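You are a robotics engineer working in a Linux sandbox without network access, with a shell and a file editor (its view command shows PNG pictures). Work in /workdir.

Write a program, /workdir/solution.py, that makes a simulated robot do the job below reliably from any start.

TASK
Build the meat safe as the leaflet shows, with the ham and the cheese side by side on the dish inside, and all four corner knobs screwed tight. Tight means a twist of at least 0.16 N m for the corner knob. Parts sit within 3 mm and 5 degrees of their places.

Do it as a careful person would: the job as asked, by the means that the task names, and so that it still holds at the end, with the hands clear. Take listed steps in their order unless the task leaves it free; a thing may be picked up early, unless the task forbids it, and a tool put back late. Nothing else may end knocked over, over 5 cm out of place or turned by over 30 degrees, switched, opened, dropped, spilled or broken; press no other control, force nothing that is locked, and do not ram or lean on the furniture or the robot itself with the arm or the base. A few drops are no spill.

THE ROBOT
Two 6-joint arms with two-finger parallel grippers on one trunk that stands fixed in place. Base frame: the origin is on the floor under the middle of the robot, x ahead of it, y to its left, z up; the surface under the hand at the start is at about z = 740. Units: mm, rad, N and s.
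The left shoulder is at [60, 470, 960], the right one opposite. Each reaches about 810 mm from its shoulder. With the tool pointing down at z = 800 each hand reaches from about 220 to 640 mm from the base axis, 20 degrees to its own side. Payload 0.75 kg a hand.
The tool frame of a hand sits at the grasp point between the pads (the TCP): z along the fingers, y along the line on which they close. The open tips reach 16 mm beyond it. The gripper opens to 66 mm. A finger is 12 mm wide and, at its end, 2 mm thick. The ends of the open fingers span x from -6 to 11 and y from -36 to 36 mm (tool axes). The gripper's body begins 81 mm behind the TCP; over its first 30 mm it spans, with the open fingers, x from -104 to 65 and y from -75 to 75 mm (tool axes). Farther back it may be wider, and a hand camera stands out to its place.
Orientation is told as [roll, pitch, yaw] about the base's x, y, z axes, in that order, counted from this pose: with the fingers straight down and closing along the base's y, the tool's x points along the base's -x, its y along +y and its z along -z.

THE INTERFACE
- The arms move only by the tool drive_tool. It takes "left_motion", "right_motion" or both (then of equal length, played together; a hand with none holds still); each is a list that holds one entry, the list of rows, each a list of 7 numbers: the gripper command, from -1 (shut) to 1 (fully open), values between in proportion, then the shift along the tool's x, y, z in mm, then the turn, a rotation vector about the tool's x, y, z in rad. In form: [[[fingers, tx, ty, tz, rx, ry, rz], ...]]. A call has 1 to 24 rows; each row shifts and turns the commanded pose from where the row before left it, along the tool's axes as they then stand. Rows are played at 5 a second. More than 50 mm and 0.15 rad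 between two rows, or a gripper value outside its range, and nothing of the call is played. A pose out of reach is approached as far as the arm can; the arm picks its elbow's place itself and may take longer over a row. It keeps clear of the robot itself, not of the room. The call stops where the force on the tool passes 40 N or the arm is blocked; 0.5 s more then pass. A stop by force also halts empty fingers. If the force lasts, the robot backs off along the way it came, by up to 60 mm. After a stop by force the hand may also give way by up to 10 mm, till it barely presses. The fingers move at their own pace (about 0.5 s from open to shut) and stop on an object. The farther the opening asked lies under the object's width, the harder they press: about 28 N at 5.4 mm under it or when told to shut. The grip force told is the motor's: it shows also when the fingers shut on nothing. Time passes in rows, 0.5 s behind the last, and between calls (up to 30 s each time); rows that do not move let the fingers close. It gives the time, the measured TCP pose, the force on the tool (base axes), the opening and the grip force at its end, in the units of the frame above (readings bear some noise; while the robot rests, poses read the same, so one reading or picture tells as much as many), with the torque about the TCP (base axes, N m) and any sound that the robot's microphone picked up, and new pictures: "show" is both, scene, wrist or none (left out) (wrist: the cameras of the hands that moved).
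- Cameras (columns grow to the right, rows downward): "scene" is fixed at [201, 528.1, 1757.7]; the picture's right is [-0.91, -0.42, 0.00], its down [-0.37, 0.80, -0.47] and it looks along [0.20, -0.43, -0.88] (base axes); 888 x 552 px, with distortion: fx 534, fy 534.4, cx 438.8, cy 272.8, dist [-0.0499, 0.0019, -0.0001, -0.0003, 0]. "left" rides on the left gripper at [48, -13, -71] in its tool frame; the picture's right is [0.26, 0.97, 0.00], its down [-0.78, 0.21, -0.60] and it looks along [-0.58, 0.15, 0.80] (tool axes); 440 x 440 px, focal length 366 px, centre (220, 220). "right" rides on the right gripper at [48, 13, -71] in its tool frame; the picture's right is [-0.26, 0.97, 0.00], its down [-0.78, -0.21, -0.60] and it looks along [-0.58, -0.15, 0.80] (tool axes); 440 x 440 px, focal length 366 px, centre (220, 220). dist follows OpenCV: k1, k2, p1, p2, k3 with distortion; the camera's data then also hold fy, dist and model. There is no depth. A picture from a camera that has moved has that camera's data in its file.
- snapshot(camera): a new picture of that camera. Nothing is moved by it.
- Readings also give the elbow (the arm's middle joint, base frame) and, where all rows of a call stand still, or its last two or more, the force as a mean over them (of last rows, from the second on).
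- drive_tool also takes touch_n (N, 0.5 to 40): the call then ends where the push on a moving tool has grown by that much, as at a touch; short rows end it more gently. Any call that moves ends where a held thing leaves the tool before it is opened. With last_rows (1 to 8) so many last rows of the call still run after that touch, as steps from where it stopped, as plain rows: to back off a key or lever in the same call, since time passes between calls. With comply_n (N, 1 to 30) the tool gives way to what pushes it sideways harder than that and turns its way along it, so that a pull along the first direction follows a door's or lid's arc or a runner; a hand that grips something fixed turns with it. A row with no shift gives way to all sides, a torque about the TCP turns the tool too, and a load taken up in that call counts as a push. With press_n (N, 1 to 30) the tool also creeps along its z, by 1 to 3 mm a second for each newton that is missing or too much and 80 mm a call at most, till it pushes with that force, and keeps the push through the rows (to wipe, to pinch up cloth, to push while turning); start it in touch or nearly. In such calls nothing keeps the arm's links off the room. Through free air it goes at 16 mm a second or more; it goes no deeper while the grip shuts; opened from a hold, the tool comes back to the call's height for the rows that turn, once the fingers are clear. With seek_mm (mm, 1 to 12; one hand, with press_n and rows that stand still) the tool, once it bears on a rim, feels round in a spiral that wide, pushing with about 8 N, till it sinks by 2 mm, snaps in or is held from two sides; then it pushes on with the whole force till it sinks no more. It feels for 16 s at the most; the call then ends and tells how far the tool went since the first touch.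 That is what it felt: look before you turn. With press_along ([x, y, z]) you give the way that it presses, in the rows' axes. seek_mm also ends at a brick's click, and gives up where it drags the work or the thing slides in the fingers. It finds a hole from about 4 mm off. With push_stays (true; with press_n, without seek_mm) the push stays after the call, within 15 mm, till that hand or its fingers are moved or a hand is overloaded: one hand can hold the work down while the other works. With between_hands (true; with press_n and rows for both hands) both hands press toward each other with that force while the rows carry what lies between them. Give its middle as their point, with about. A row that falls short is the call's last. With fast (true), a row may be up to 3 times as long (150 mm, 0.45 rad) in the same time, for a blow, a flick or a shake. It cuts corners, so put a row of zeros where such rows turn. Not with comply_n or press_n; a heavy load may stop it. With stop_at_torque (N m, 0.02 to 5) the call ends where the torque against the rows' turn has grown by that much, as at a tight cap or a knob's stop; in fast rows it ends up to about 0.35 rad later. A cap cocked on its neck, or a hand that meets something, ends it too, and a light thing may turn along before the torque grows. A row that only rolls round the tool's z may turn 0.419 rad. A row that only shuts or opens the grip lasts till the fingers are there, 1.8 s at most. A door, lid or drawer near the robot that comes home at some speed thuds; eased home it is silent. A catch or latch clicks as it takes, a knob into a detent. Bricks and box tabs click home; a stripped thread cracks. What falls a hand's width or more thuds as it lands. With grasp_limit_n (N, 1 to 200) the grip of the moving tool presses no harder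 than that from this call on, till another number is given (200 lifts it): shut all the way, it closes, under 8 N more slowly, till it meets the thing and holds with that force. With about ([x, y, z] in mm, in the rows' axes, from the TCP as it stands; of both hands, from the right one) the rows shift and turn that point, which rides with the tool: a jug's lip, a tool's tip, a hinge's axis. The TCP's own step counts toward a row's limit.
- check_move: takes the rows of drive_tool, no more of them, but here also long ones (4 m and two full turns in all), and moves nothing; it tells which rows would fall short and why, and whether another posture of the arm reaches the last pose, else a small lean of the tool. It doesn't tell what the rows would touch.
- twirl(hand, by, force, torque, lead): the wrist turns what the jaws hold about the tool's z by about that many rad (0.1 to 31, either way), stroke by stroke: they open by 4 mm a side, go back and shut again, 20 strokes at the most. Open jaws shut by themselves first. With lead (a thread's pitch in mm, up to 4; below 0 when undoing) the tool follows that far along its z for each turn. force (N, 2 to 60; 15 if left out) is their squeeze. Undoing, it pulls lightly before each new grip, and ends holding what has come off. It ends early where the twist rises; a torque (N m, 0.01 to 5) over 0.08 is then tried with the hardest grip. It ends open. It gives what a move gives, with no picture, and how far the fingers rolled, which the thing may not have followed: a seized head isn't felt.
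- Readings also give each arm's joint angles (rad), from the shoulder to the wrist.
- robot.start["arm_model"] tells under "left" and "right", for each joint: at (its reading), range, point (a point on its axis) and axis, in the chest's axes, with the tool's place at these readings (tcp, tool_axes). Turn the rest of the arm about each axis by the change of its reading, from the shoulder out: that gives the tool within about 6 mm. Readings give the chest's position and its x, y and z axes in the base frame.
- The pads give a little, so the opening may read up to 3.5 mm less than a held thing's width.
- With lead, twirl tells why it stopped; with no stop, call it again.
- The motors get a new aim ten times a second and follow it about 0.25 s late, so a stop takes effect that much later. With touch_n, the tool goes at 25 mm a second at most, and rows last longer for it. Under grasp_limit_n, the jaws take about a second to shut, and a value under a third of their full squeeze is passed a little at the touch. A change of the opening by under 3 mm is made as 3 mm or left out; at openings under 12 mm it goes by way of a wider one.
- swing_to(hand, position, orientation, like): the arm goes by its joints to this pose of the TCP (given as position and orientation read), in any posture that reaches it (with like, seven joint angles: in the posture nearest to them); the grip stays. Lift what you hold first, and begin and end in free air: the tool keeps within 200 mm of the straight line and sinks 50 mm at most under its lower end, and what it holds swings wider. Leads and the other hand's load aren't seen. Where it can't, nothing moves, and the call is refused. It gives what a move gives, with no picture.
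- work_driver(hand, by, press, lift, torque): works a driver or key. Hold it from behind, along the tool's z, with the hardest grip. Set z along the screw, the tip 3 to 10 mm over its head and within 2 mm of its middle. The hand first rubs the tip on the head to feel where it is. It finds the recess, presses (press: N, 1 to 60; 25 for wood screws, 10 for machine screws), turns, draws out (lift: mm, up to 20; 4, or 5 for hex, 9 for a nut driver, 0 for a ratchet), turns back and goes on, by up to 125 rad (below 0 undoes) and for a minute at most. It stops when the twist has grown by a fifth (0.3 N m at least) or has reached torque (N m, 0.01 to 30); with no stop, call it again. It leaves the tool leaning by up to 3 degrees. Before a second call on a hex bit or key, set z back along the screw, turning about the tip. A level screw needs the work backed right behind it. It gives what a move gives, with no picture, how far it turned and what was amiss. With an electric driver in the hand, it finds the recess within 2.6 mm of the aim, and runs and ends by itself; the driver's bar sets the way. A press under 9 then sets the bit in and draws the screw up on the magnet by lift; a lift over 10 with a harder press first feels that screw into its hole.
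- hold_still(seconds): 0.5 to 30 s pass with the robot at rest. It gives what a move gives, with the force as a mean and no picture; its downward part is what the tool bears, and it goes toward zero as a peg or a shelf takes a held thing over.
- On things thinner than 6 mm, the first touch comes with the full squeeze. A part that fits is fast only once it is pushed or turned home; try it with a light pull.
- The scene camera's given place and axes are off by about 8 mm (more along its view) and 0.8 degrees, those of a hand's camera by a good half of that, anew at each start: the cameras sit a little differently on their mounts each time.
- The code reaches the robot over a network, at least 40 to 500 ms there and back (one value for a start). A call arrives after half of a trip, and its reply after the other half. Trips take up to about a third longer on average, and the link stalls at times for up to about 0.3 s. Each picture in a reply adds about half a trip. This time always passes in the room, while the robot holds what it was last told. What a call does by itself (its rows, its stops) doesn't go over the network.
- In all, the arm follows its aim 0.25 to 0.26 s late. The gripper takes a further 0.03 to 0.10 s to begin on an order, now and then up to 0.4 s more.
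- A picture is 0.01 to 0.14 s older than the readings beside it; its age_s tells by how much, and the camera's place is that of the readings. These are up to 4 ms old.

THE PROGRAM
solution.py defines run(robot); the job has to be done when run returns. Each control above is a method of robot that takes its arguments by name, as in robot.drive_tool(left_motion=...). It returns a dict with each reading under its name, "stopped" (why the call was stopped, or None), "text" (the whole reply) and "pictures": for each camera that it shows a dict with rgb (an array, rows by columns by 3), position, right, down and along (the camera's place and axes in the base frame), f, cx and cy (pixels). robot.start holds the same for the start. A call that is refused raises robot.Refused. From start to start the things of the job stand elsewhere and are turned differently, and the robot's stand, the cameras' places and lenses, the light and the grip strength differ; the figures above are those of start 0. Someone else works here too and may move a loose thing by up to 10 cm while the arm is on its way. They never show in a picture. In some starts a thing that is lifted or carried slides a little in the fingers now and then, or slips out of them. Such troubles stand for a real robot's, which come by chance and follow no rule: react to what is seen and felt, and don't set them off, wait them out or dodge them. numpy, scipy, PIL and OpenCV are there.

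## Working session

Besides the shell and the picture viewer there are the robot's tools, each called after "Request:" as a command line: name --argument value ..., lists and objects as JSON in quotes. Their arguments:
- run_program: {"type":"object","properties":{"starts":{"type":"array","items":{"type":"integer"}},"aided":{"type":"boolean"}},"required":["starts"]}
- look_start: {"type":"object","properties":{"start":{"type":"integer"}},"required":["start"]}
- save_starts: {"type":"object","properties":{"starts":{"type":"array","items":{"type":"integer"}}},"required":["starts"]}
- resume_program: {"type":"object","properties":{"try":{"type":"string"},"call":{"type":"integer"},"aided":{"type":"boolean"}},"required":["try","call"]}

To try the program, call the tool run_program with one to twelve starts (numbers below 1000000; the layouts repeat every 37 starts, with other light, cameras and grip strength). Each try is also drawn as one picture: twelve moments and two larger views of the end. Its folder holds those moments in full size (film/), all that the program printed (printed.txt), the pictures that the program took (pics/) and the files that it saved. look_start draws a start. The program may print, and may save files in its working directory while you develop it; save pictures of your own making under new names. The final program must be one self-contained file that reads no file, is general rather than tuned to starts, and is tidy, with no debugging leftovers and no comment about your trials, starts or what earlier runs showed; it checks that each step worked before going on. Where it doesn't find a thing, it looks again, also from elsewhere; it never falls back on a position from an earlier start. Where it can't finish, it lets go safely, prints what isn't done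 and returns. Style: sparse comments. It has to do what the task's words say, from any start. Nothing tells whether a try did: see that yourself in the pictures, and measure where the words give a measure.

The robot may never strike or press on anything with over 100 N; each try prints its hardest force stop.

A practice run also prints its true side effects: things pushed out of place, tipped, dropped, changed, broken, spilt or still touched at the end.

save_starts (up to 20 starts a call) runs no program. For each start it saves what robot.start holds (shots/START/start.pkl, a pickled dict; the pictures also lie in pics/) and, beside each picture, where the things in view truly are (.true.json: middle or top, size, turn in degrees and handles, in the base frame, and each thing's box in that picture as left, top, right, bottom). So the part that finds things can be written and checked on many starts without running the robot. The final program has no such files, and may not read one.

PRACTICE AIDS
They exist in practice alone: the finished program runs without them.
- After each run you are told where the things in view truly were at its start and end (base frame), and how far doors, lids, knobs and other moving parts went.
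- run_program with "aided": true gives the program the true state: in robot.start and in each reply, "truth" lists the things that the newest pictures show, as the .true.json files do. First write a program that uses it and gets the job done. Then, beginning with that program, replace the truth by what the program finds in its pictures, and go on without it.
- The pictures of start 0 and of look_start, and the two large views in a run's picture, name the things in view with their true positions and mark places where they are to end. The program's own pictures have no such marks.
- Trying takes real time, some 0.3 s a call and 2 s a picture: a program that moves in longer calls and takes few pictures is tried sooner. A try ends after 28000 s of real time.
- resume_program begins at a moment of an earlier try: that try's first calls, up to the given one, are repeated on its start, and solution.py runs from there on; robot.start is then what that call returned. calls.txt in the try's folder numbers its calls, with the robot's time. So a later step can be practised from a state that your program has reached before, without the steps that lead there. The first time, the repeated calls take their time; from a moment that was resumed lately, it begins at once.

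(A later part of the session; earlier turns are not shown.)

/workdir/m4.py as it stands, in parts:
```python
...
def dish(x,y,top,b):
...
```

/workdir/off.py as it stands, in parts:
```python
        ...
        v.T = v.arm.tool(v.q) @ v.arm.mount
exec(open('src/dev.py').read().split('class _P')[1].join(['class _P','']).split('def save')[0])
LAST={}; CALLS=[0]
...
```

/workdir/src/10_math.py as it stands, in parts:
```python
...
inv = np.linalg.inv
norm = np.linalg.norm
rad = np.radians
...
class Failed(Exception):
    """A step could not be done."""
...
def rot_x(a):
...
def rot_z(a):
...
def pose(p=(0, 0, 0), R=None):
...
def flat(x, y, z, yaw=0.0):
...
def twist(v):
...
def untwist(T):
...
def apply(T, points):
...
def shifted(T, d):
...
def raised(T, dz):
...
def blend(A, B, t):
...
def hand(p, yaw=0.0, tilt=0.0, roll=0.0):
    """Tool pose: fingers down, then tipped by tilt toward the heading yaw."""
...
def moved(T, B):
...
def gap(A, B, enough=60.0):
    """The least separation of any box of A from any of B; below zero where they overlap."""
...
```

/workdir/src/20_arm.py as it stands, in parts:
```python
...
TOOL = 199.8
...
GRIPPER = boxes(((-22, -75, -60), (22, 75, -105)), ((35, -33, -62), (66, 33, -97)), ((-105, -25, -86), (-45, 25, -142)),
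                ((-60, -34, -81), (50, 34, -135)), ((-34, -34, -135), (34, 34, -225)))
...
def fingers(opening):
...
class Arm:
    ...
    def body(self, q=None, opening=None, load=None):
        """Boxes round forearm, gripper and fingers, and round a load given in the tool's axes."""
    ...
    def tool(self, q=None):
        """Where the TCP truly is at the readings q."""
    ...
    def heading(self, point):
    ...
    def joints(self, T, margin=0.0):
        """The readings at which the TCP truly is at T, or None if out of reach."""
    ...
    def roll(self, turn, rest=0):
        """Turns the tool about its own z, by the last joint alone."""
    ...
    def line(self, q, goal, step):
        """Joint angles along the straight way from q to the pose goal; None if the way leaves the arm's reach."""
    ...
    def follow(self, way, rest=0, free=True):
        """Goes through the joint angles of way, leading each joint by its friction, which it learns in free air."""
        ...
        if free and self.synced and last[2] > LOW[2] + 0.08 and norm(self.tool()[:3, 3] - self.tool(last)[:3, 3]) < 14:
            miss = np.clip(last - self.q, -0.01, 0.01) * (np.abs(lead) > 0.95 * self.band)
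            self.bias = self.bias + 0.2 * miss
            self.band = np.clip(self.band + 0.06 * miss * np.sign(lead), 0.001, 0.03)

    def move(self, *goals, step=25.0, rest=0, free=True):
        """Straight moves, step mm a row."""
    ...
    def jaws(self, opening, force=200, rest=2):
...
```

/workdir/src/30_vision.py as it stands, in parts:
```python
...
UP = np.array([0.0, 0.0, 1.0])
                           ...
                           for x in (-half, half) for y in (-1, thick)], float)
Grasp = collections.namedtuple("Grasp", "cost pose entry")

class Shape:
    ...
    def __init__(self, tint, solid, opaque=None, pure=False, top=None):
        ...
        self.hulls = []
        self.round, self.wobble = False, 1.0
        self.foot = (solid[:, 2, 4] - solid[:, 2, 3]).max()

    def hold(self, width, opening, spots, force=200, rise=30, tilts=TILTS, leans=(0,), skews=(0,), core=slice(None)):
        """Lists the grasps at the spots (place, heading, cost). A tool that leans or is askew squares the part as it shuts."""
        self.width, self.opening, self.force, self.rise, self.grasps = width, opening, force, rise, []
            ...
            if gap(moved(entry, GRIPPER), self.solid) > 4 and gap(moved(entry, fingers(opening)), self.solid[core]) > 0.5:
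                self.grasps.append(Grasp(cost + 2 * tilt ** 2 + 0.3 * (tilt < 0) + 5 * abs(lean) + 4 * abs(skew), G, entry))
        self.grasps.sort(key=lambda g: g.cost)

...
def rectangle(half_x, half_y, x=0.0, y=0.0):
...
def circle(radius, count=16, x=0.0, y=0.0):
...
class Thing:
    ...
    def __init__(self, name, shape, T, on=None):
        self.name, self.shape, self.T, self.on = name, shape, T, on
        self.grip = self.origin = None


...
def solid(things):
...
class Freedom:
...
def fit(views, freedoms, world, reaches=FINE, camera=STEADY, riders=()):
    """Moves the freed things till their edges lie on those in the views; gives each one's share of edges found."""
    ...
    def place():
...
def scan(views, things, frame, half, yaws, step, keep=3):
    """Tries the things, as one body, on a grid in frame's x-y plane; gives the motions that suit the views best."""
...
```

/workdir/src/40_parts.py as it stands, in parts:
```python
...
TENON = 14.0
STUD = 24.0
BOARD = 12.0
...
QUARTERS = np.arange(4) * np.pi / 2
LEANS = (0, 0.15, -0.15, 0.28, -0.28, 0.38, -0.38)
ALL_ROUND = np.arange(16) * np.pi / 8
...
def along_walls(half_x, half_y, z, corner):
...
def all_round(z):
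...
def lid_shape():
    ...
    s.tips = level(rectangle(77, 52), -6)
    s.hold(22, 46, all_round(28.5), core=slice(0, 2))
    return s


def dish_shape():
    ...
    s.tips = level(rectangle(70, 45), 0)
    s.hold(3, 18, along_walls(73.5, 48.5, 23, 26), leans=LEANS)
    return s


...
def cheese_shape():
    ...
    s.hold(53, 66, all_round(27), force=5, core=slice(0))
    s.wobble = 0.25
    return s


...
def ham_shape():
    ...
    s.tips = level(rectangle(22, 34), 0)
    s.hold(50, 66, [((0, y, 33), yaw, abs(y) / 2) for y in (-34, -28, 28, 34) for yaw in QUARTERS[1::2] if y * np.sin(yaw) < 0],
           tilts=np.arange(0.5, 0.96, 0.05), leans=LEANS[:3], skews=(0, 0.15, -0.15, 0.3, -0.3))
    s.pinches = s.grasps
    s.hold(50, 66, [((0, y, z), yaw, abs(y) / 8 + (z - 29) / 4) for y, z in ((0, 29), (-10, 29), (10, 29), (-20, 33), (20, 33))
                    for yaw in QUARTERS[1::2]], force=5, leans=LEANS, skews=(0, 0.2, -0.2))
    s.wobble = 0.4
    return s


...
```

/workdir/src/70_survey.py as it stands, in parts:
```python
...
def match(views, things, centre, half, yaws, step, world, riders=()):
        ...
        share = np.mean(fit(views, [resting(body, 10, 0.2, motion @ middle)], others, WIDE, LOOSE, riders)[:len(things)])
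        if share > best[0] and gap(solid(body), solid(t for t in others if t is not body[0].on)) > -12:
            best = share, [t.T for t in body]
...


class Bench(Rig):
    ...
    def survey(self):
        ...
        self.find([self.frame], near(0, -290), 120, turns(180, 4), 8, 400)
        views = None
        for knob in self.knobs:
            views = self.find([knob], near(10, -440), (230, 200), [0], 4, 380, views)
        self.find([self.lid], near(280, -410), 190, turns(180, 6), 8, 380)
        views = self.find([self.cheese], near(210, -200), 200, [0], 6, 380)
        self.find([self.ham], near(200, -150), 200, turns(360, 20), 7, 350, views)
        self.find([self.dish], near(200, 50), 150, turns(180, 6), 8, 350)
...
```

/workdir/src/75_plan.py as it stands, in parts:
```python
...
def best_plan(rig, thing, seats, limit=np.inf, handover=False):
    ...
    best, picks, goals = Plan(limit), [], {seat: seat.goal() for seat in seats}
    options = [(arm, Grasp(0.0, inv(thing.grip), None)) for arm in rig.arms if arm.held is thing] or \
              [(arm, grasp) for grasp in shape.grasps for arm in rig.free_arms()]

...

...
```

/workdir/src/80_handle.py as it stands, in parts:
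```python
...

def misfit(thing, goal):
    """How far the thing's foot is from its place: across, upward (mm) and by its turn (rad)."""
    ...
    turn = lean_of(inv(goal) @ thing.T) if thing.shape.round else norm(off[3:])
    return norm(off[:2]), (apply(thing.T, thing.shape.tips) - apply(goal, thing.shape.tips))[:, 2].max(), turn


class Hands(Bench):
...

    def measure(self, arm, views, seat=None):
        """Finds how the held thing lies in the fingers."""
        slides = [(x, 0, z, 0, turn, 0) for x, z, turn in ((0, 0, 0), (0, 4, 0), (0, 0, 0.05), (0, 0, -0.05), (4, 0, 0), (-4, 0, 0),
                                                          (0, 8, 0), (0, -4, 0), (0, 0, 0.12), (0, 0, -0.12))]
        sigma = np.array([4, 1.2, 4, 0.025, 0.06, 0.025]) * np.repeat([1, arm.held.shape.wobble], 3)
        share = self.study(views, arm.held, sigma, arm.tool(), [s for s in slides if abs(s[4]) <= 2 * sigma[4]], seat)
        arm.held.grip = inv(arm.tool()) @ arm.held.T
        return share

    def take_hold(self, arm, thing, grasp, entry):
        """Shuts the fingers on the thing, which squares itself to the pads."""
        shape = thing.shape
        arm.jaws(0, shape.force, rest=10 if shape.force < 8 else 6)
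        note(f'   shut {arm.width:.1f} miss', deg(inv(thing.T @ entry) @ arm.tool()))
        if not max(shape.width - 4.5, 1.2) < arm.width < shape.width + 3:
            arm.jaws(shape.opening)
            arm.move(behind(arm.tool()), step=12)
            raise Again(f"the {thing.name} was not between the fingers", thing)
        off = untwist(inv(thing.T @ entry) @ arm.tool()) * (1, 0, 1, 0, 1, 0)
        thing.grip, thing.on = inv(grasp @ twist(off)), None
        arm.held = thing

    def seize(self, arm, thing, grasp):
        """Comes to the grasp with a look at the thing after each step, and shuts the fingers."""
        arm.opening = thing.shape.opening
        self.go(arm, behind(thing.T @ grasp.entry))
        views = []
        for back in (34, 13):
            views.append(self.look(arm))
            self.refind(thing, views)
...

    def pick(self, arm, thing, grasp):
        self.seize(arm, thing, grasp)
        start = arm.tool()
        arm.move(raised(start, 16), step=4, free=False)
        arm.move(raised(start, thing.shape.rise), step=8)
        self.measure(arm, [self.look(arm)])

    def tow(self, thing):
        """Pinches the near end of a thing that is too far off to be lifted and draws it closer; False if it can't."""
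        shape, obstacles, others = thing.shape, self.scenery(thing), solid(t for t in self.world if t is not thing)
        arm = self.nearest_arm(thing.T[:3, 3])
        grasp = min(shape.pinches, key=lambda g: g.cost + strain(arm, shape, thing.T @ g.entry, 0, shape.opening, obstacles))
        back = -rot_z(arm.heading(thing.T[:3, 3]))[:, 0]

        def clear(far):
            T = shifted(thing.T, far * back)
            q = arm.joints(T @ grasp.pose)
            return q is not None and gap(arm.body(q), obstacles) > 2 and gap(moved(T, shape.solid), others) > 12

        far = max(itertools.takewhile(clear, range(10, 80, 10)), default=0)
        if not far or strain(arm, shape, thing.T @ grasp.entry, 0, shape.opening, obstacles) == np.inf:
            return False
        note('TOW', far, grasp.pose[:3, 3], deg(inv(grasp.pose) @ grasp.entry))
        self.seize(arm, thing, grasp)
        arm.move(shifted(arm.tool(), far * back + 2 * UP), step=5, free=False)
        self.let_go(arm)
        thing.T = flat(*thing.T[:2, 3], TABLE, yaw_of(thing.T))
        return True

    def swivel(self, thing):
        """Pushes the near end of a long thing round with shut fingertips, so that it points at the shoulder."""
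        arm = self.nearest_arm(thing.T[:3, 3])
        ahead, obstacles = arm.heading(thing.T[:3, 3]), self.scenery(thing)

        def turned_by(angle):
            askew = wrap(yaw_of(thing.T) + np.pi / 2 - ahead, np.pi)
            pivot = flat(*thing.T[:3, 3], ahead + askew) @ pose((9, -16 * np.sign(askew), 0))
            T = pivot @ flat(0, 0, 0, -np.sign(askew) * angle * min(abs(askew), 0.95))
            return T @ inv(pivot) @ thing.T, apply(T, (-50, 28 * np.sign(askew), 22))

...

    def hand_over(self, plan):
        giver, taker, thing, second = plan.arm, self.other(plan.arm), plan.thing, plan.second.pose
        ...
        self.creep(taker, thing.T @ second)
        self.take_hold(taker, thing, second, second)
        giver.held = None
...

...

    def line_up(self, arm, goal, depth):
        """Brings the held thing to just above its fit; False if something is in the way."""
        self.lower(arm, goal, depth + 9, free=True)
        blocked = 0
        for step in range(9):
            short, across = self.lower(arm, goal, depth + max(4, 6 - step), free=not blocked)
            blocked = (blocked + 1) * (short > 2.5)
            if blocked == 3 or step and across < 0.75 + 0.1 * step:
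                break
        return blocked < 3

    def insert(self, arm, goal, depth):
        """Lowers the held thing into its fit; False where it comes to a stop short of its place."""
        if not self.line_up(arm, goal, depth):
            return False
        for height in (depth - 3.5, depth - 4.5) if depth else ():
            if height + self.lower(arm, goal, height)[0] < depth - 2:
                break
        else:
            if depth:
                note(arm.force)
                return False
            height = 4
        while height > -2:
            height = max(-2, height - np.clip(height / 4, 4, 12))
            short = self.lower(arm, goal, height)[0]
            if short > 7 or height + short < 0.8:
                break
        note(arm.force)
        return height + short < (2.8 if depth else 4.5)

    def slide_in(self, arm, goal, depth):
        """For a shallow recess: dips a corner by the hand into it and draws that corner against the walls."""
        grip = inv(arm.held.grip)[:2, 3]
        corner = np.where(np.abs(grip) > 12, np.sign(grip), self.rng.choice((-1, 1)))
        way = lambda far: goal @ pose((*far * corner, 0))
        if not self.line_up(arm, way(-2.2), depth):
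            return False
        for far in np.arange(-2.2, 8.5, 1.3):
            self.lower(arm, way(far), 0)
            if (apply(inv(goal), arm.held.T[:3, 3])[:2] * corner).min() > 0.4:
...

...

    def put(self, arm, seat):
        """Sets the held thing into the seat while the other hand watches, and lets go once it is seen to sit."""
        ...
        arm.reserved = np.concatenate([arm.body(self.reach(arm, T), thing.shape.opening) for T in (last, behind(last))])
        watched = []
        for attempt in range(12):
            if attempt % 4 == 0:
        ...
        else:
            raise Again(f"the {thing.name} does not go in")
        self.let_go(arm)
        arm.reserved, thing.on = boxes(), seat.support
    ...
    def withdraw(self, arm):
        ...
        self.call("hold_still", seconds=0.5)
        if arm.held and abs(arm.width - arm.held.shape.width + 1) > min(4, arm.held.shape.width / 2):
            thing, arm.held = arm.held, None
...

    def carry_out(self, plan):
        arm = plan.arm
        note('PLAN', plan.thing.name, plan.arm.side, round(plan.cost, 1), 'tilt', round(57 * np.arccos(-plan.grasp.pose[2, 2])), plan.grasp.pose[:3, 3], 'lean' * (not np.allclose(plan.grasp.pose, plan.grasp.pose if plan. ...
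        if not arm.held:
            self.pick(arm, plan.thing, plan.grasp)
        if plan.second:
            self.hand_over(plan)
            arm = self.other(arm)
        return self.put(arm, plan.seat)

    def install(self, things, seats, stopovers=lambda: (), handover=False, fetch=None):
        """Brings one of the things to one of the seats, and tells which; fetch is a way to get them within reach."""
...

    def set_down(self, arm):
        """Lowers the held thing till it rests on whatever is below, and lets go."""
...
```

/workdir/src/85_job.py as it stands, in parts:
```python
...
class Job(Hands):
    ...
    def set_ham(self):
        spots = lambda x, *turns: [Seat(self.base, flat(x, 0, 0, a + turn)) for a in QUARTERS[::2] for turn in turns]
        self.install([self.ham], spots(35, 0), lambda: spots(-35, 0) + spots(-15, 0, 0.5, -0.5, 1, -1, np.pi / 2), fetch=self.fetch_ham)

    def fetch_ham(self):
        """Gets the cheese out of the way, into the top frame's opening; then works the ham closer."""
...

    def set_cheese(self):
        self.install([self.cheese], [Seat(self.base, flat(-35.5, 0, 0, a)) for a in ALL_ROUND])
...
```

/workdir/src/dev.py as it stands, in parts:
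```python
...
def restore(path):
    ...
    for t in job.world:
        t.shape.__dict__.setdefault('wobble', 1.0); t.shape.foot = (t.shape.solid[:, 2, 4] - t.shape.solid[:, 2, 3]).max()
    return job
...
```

View /workdir/v/s.png

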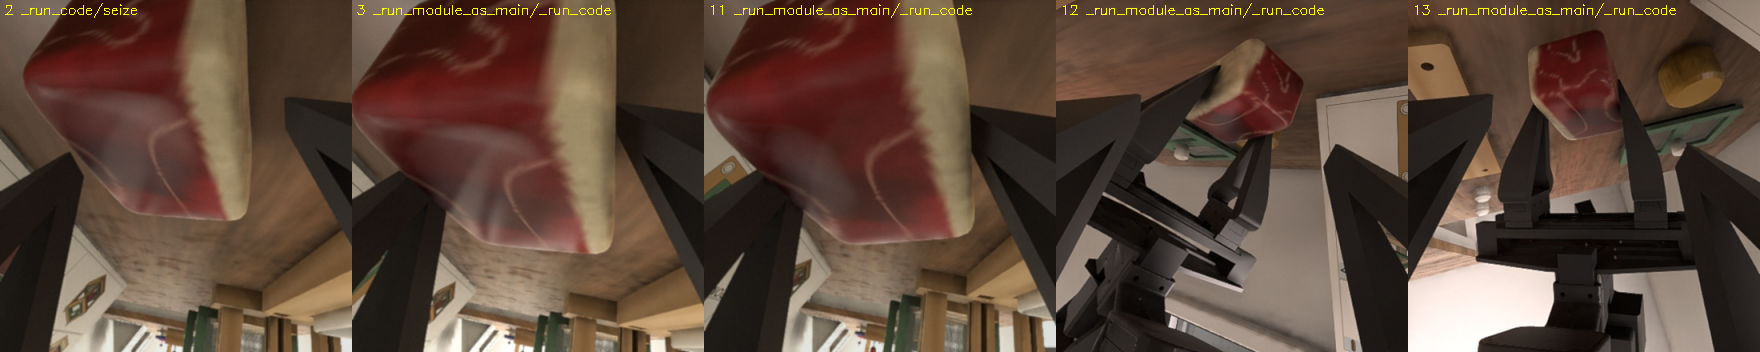

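```bash
cd /workdir && python3 - <<'E'
from sub import *
f='src/30_vision.py'
sub(f,('Grasp = collections.namedtuple("Grasp", "cost pose entry")','Grasp = collections.namedtuple("Grasp", "cost pose entry doubt", defaults=[None, 0.0])'),
('''        self.round, self.wobble = False, 1.0
''','''        self.round, self.wobble, self.girth = False, 1.0, None
'''),
('''leans=(0,), skews=(0,), core=slice(None)):
        """Lists the grasps at the spots (place, heading, cost). A tool that leans or is askew squares the part as it shuts."""''',
'''leans=(0,), skews=(0,), squares=1.0, core=slice(None)):
        """Lists the grasps at the spots (place, heading, cost). A tool that leans or is askew squares the part by the given share."""'''),
('''                self.grasps.append(Grasp(cost + 2 * tilt ** 2 + 0.3 * (tilt < 0) + 5 * abs(lean) + 4 * abs(skew), G, entry))''',
'''                cost += 2 * tilt ** 2 + 0.3 * (tilt < 0) + 5 * abs(lean) + 4 * abs(skew)
                self.grasps.append(Grasp(cost, blend(entry, G, squares), entry, np.hypot(lean, skew) * (1 - squares) / 2))'''),
('''        self.grip = self.origin = None
''','''        self.grip, self.origin, self.doubt = None, None, 0.0
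'''))
f='src/40_parts.py'
between(f,"    s.hold(50, 66, [((0, y, 33)","    s.hold(50, 66, [((0, y, z)","")
sub(f,("leans=LEANS, skews=(0, 0.2, -0.2))\n    s.wobble = 0.4\n","leans=LEANS, skews=(0, 0.2, -0.2), squares=0.45)\n    s.wobble, s.girth = 0.4, level(rectangle(24.5, 36), 25)\n"),
("    s.wobble = 0.25\n","    s.wobble, s.girth = 0.25, level(circle(26.5, 12), 22)\n"),
("    s.hold(3, 18, along_walls(73.5, 48.5, 23, 26), leans=LEANS)\n","    s.hold(3, 18, along_walls(73.5, 48.5, 23, 26), leans=LEANS)\n    s.girth = level(rectangle(75, 50), 8)\n"),
("    s.hold(22, 46, all_round(28.5), core=slice(0, 2))\n","    s.hold(22, 46, all_round(28.5), core=slice(0, 2))\n    s.girth = level(rectangle(83, 58), -1)\n"))
sub('src/75_plan.py',("Grasp(0.0, inv(thing.grip), None)","Grasp(0.0, inv(thing.grip))"))
open('src/75_plan.py','a').write('''

def wrist_reach(height):
    """How far out the wrist can be at this height above the shoulder."""
    return np.where(height > 0, np.sqrt(np.maximum(598 ** 2 - height ** 2, 0)), 301 + np.sqrt(np.maximum(300 ** 2 - (52 - height) ** 2, 0)))


def pushes(arm, thing, others):
    """Pushes with a fingertip that make a far thing easier to take, best first: the touch, its outward normal and the poses gone through."""
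    shape, options = thing.shape, []
    grasps = [g for g in shape.grasps if gap(moved(thing.T @ g.entry, GRIPPER), FURNITURE, 6) > 5]
    wrists, costs = np.array([apply(g.entry, (0, 0, -TOOL)) for g in grasps]), np.array([g.cost for g in grasps])
    inertia = (shape.tips[:, :2] ** 2).sum(1).mean()

    def shortfall(T):
        w = apply(T, wrists) - arm.shoulder
        return (norm(w[:, :2], axis=1) - wrist_reach(w[:, 2]) + 3 * costs).min()

    for a, b in zip(shape.girth, np.roll(shape.girth, -1, 0)):
        length = norm(b - a)
        out = np.cross(b - a, UP) / length
        for t, slant in itertools.product(np.arange(min(9, length / 2), length - 6, 7) / length, (-0.4, 0, 0.4)):
            touch, force = a + t * (b - a), rot_z(slant) @ -out
            step, way = flat(*2 * force, 2 * np.cross(touch, force)[2] / inertia), [thing.T]
            while len(way) < 36 and norm((apply(way[-1], touch) - arm.shoulder)[:2]) < 765:
                if gap(moved(way[-1] @ step, shape.solid), others, 5) < 5:
                    break
                way.append(way[-1] @ step)
            gains = [shortfall(thing.T) - shortfall(T) - 0.15 * k for k, T in enumerate(way)]
            if max(gains) > 2:
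                options.append((max(gains), touch, out, way[:np.argmax(gains) + 1]))
    return [option[1:] for option in sorted(options, key=lambda o: -o[0])]


def push_postures(arm, thing, touch, out, way, obstacles):
    """Joint angles for such a push with shut fingers, from a little before the touch; None if it can't be done."""
    tips, out = np.array([apply(T, touch) for T in way]), thing.T[:3, :3] @ out
    ahead = arm.heading(tips[0])
    lead = np.sign(np.cross(out, rot_z(ahead)[:, 0])[2])
    for aside, tilt in itertools.product((0.4, 0.2, 0), np.arange(0.3, 0.95, 0.04)):
        T = hand(tips[0], ahead + lead * aside, tilt) @ pose((0, 0, -16))
        if arm.joints(T, 0.05) is None:
            continue
        while gap(moved(T, fingers(0)), solid([thing])) < -1.5:
            T = shifted(T, out)
        postures = [arm.joints(shifted(T, d), 0.05) for d in [far * out for far in (9, 6, 3)] + list(tips - tips[0])]
        if all(q is not None and gap(arm.body(q, 0), obstacles, 5) > 2 for q in postures):
            if gap(arm.body(postures[0], 0)[:6], solid([thing])) > 4 and arm.joints(behind(shifted(T, 9 * out), 40)) is not None:
                return postures
    return None
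''')
f='src/80_handle.py'
between(f,'    def seize(self','    def hand_over','''    def pick(self, arm, thing, grasp):
        arm.opening = thing.shape.opening
        self.go(arm, behind(thing.T @ grasp.entry))
        views = []
        for back in (34, 13):
            views.append(self.look(arm))
            self.refind(thing, views)
            arm.move(behind(thing.T @ grasp.entry, back), step=8)
        self.refind(thing, views + [self.look(arm)])
        thing.origin = Seat(thing.on, inv(thing.on.T) @ thing.T if thing.on else thing.T, TENON * (thing in self.posts + self.panels))
        self.creep(arm, thing.T @ grasp.entry)
        self.take_hold(arm, thing, grasp)
        start = arm.tool()
        arm.move(raised(start, 16), step=4, free=False)
        arm.move(raised(start, thing.shape.rise), step=8)
        self.measure(arm, [self.look(arm)])

    def nudge(self, thing):
        """Pushes a thing that lies out of reach with shut fingertips, so that it turns and comes nearer."""
        arm, others = self.nearest_arm(thing.T[:3, 3]), solid(t for t in self.world if t is not thing)
        plan = lambda push: push_postures(arm, thing, *push, self.scenery(thing))
        push = next(filter(plan, pushes(arm, thing, others)), None)
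        if push is None:
            raise Failed(f"the {thing.name} is out of reach")
        arm.opening, before, postures = 0.0, thing.T, plan(push)
        self.go(arm, behind(arm.tool(postures[0]), 40))
        self.refind(thing, [self.look(arm)])
        push = *push[:2], [thing.T @ inv(before) @ T for T in push[2]]
        postures = plan(push) or postures
        note('NUDGE', push[0], push[1], show(thing.T), '->', show(push[2][-1]), 'tilt', np.arccos(-arm.tool(postures[0])[2, 2]))
        arm.move(arm.tool(postures[0]), step=8)
        for k in range(0, len(postures), 2):
            arm.follow(postures[k:k + 2], free=k == 0)
            note('   ', (arm.tool() - arm.tool(postures[k:k + 2][-1]))[:3, 3], arm.force)
        thing.T = push[2][-1]
        arm.move(behind(arm.tool(), 40), step=8, free=False)
        self.locate(thing)

''')
between(f,'    def measure(self','    def pick(self','''    def measure(self, arm, views, seat=None):
        """Finds how the held thing lies in the fingers, in which it may have slid and swung."""
        thing = arm.held
        sigma = np.array([4, 1.2, 4, 0.025, 0.06, 0.025]) * np.repeat([1, thing.shape.wobble], 3) + np.repeat([0, thing.doubt], 3)
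        slides = [(x, 0, z, 0, turn, 0) for x, z, turn in ((0, 0, 0), (0, 4, 0), (0, 0, 0.05), (0, 0, -0.05), (4, 0, 0), (-4, 0, 0),
                                                          (0, 8, 0), (0, -4, 0), (0, 0, 0.12), (0, 0, -0.12))]
        share = self.study(views, thing, sigma, arm.tool(), [s for s in slides if abs(s[4]) <= 2 * sigma[4]], seat)
        if share < 0.62 and len(views) > 1:
            swings = np.arange(-20, 21) * 0.035 * (thing.shape.wobble == 1)
            motions = scan(views, [thing], arm.tool() @ pose(R=rot_x(np.pi / 2)), 18, np.unique(swings), 3, 6)
            slides = [untwist(inv(arm.tool()) @ motion @ arm.tool()) for motion in [np.eye(4)] + motions]
            share = self.study(views, thing, sigma, arm.tool(), slides, seat)
        thing.grip = inv(arm.tool()) @ thing.T
        return share

    def take_hold(self, arm, thing, grasp):
        """Shuts the fingers on the thing, which squares itself to the pads as far as friction lets it."""
        shape = thing.shape
        arm.jaws(0, shape.force, rest=10 if shape.force < 8 else 6)
        note(f'   shut {arm.width:.1f} miss', deg(inv(thing.T @ grasp.entry) @ arm.tool()))
        if not max(shape.width - 4.5, 1.2) < arm.width < shape.width + 3 + 70 * grasp.doubt:
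            arm.jaws(shape.opening)
            arm.move(behind(arm.tool()), step=12)
            raise Again(f"the {thing.name} was not between the fingers", thing)
        off = untwist(inv(thing.T @ grasp.entry) @ arm.tool()) * (1, 0, 1, 0, 1, 0)
        thing.grip, thing.doubt, thing.on = inv(grasp.pose @ twist(off)), grasp.doubt, None
        arm.held = thing

''')
sub(f,("self.take_hold(taker, thing, second, second)","self.take_hold(taker, thing, plan.second)"))
between(f,'    def line_up(self','    def slide_in','''    def line_up(self, arm, goal, depth):
        """Brings the held thing to just above its fit; False if something is in the way."""
        arm.move(raised(goal, max(depth + 9, heights(arm.held, goal).min())) @ inv(arm.held.grip), step=8)
        for _ in range(4):
            if self.lower(arm, goal, depth + 9, free=True)[0] > -3:
                break
        blocked = 0
        for step in range(9):
            short, across = self.lower(arm, goal, depth + max(4, 6 - step), free=not blocked)
            blocked = (blocked + 1) * (short > 2.5)
            if blocked == 3 or step and across < 0.75 + 0.1 * step:
                break
        return blocked < 3

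    def enter(self, arm, seat, goal):
        """Starts the held thing into its fit. One that catches by an end swings in the fingers unfelt, so long fits get a look."""
        depth = seat.depth
        if not any(height + self.lower(arm, goal, height)[0] < depth - 2 for height in (depth - 3.5, depth - 4.5)):
            return False
        if depth > 20:
            self.lower(arm, goal, depth - 8)
            self.measure(arm, [self.look(self.other(arm)), self.look(arm)], seat)
            note('   entered', heights(arm.held, goal) - depth, end=' ')
            return heights(arm.held, goal).max() < depth - 2.5
        return True

    def insert(self, arm, seat, goal):
        """Lowers the held thing into its fit; False where it comes to a stop short of its place."""
        if not self.line_up(arm, goal, seat.depth) or seat.depth and not self.enter(arm, seat, goal):
            note(arm.force)
            return False
        height = min(seat.depth - 3.5, heights(arm.held, goal).mean()) if seat.depth else 4
        while True:
            height = max(-2, height - np.clip(height / 4, 4, 12))
            short, across = self.lower(arm, goal, height)
            if short > 7 or across > 7 or height + short < 0.8 or height == -2:
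                note(arm.force)
                return height + short < (2.8 if seat.depth else 4.5)

''')
between(f,'        watched = []\n','        else:\n            raise Again(f"the {thing.name} does not go in")','''        watched, unsure = [], False
        for attempt in range(12):
            if attempt % 4 == 0 or unsure:
                points = np.vstack([apply(thing.T, tips), apply(raised(seat.goal(), seat.depth + 1), tips)])
                watched = self.observe([other], points, 170 + 0.6 * np.ptp(points, axis=0).max(), 0.6, 2, watched[-1:])
            else:
                watched = [self.look(other)]
            unsure = self.measure(arm, watched + [self.look(arm)], seat) < 0.4 and thing.shown > 40
            search = rot_z(2.4 * attempt)[:, 0] * (attempt % 2) * min(0.25 * (attempt - 1), 1.6)
            note('   try', attempt, end=' ')
            if unsure:
                continue
            if seat.shallow:
                if self.slide_in(arm, seat.goal(), seat.depth):
                    break
            elif self.insert(arm, seat, shifted(seat.goal(), search)):
                down = self.sits(thing, seat, [self.look(other), self.look(arm)])
                thing.grip = inv(arm.tool()) @ thing.T
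                if down:
                    break
            self.lift(arm, seat.depth + (STUD + 4 if thing in self.panels else 12) - heights(thing, seat.goal()).min())
''')
sub(f,('''    def put(self, arm, seat):''','''    def lift(self, arm, height):
        """Raises the tool by height, or as far as the arm reaches."""
        goals = (raised(arm.tool(), z) for z in np.arange(height, 0, -4))
        for goal in itertools.islice((T for T in goals if arm.line(arm.q, T, 5)), 1):
            arm.move(goal, step=5, free=False)

    def put(self, arm, seat):'''),
('''def misfit(thing, goal):''','''def heights(thing, goal):
    """How high the corners of the thing's foot are above their places."""
    return (apply(thing.T, thing.shape.tips) - apply(goal, thing.shape.tips))[:, 2]


def misfit(thing, goal):'''),
("return norm(off[:2]), (apply(thing.T, thing.shape.tips) - apply(goal, thing.shape.tips))[:, 2].max(), turn","return norm(off[:2]), heights(thing, goal).max(), turn"),
("if arm.held and abs(arm.width - arm.held.shape.width + 1) > min(4, arm.held.shape.width / 2):","if arm.held and arm.width < max(arm.held.shape.width - 5, 1.2):"),
('''            self.pick(arm, plan.thing, plan.grasp)
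''','''            self.pick(arm, plan.thing, plan.grasp)
            if plan.grasp.doubt:
                return False
'''),
('''    def carry_out(self, plan):
''','''    def carry_out(self, plan):
        """Whether the thing has come to the plan's seat. After a grasp of doubtful outcome the rest is planned anew."""
'''))
between(f,'    def install(self','    def set_down','''    def install(self, things, seats, stopovers=list, handover=False, make_room=None):
        """Brings one of the things to one of the seats, and tells which."""
        lost = None
        for _ in range(16):
            try:
                if lost:
                    self.recover(lost)
                thing, lost = things[0], None
                held = any(arm.held is thing for arm in self.arms)
                plan = choose(self, things, seats, stopovers() + [thing.origin] * held, handover)
                if not plan.arm and thing.shape.girth is not None:
                    plan = choose(self, [thing], seats, self.clearings(thing))
                if not plan.arm and held:
                    plan = choose(self, [thing], [thing.origin], handover=handover)
                if plan.arm:
                    things = [plan.thing]
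                    if self.carry_out(plan) and plan.seat in seats:
                        return plan.thing
                elif held or thing.on or thing.shape.girth is None:
                    raise Failed(f"the {thing.name} is out of reach")
                elif not (make_room and make_room()):
                    self.nudge(thing)
            except Again as trouble:
                note('TROUBLE', trouble)
                lost = trouble.lost or lost or things[0]
        raise Failed(f"the {things[0].name} is not in its place")

''')
f='src/85_job.py'
between(f,'    def fetch_ham','    def set_cheese','''    def shelve_cheese(self):
        """Gets a cheese that lies near the ham out of the way, into the top frame's opening; tells if it did."""
        near = norm((self.cheese.T - self.ham.T)[:2, 3]) < 200 and norm((self.cheese.T - self.frame.T)[:2, 3]) > 30
        return near and self.install([self.cheese], [Seat(None, self.frame.T @ flat(0, 0, -BOARD, a)) for a in ALL_ROUND])

''')
sub(f,("np.pi / 2), fetch=self.fetch_ham)","np.pi / 2),\n                     make_room=self.shelve_cheese)"))
f='src/70_survey.py'
sub(f,("        self.find([self.lid], near(280, -410), 190, turns(180, 6), 8, 380)\n",""),
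("        views = None\n        for knob","        self.find([self.lid], near(280, -410), 190, turns(180, 6), 8, 380)\n        views = None\n        for knob"),
("body[0].on)) > -12:","body[0].on)) > -10:"))
sub('src/20_arm.py',('''            miss = np.clip(last - self.q, -0.01, 0.01) * (np.abs(lead) > 0.95 * self.band)
            self.bias = self.bias + 0.2 * miss
''','''            whole = np.clip(last - self.q, -0.02, 0.02) * (np.abs(lead) > 0.95 * self.band)
            miss = np.clip(whole, -0.007, 0.007)
            self.bias = self.bias + 0.2 * miss + 0.4 * (whole - miss)
'''))
sub('src/dev.py',("        t.shape.__dict__.setdefault('wobble', 1.0);","        t.__dict__.setdefault('doubt', 0.0); t.__dict__.setdefault('origin', None); t.shape.__dict__.setdefault('girth', None); t.shape.grasps = [Grasp(*g) for g in getattr(t.shape, 'grasps', [])]\n        t.shape.__dict__.setdefault('wobble', 1.0);"))
E
cat > e8.py <<'E'
from off import *
from t3 import setup, desc
import time
def trial(j, thing, seats, stops):
    for it in range(6):
        t0 = time.time()
        p = choose(j, [thing], seats, stops)
        if not p.arm: p = choose(j, [thing], seats, j.clearings(thing))
        if p.arm: print('   plan', desc(p), round(time.time() - t0)); return
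        arm = j.nearest_arm(thing.T[:3, 3]); t1 = time.time()
        plan = lambda push: push_postures(arm, thing, *push, j.scenery(thing))
        P = pushes(arm, thing, solid(t for t in j.world if t is not thing))
        push = next(filter(plan, P), None)
        if push is None: print('   no push', len(P)); return
        Q = plan(push); T = arm.tool(Q[0])
        thing.T = push[2][-1]
        print('   push', push[0], push[1], len(push[2]), 'tilt %.2f' % np.arccos(-T[2, 2]), show(thing.T), round(norm((thing.T[:3, 3] - arm.shoulder)[:2])), round(t1 - t0), round(time.time() - t1))
def ham(j):
    j.dish.T = j.base.T @ flat(0, 0, -3); j.dish.on = j.base; j.cheese.T = j.frame.T @ flat(0, 0, -12)
    spots = lambda x, *turns: [Seat(j.base, flat(x, 0, 0, a + turn)) for a in QUARTERS[::2] for turn in turns]
    print('ham', show(j.ham.T), round(norm((j.ham.T[:3, 3] - j.right.shoulder)[:2])))
    trial(j, j.ham, spots(35, 0), spots(-35, 0) + spots(-15, 0, 0.5, -0.5, 1, -1, np.pi / 2))
if __name__ == '__main__':
    for s, d in ((17, 0), (17, 7), (31, 0), (31, 7)):
        j = setup(s); j.ham.T = shifted(j.ham.T, (d * .8, d * .6, 0)); ham(j)
    for x in (820, 840):
      for yaw in (22, 0, 60, 90):
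        j = setup(29); j.world = [j.base, j.lid]; j.lid.T = flat(x, -473, 746, rad(yaw)); print('lid', x, yaw)
        trial(j, j.lid, [Seat(j.base, flat(0, 0, 136, a), 6.0) for a in QUARTERS[::2]], [])
E
python3 e8.py
```

```text
ham [662. -39. 740.] yaw 16.0 lean 0.0 740
   push [-15.5 -36.   25. ] [ 0. -1.  0.] 18 tilt 0.70 [648.8  -8.2 740. ] yaw -17.6 lean 0.0 748 6 1
   no push 14
ham [667.6 -34.8 740. ] yaw 16.0 lean 0.0 747
   push [-15.5 -36.   25. ] [ 0. -1.  0.] 18 tilt 0.78 [654.4  -4.  740. ] yaw -17.6 lean 0.0 755 6 1
   no push 12
ham [ 687. -108.  740.] yaw 6.0 lean 0.0 724
   push [-15.5 -36.   25. ] [ 0. -1.  0.] 16 tilt 0.58 [679.3 -79.4 740. ] yaw -23.7 lean 0.0 732 7 1
   plan r+42L 9.7 2
ham [ 692.6 -103.8  740. ] yaw 6.0 lean 0.0 731
   push [-15.5 -36.   25. ] [ 0. -1.  0.] 16 tilt 0.62 [684.9 -75.2 740. ] yaw -23.7 lean 0.0 739 7 1
   plan r+42L 12.2 2
lid 820 22
   no push 16
lid 820 0
   no push 22
lid 820 60
   no push 2
lid 820 90
   no push 16
lid 840 22
   no push 10
lid 840 0
   no push 18
lid 840 60
   no push 0
lid 840 90
   no push 10
```

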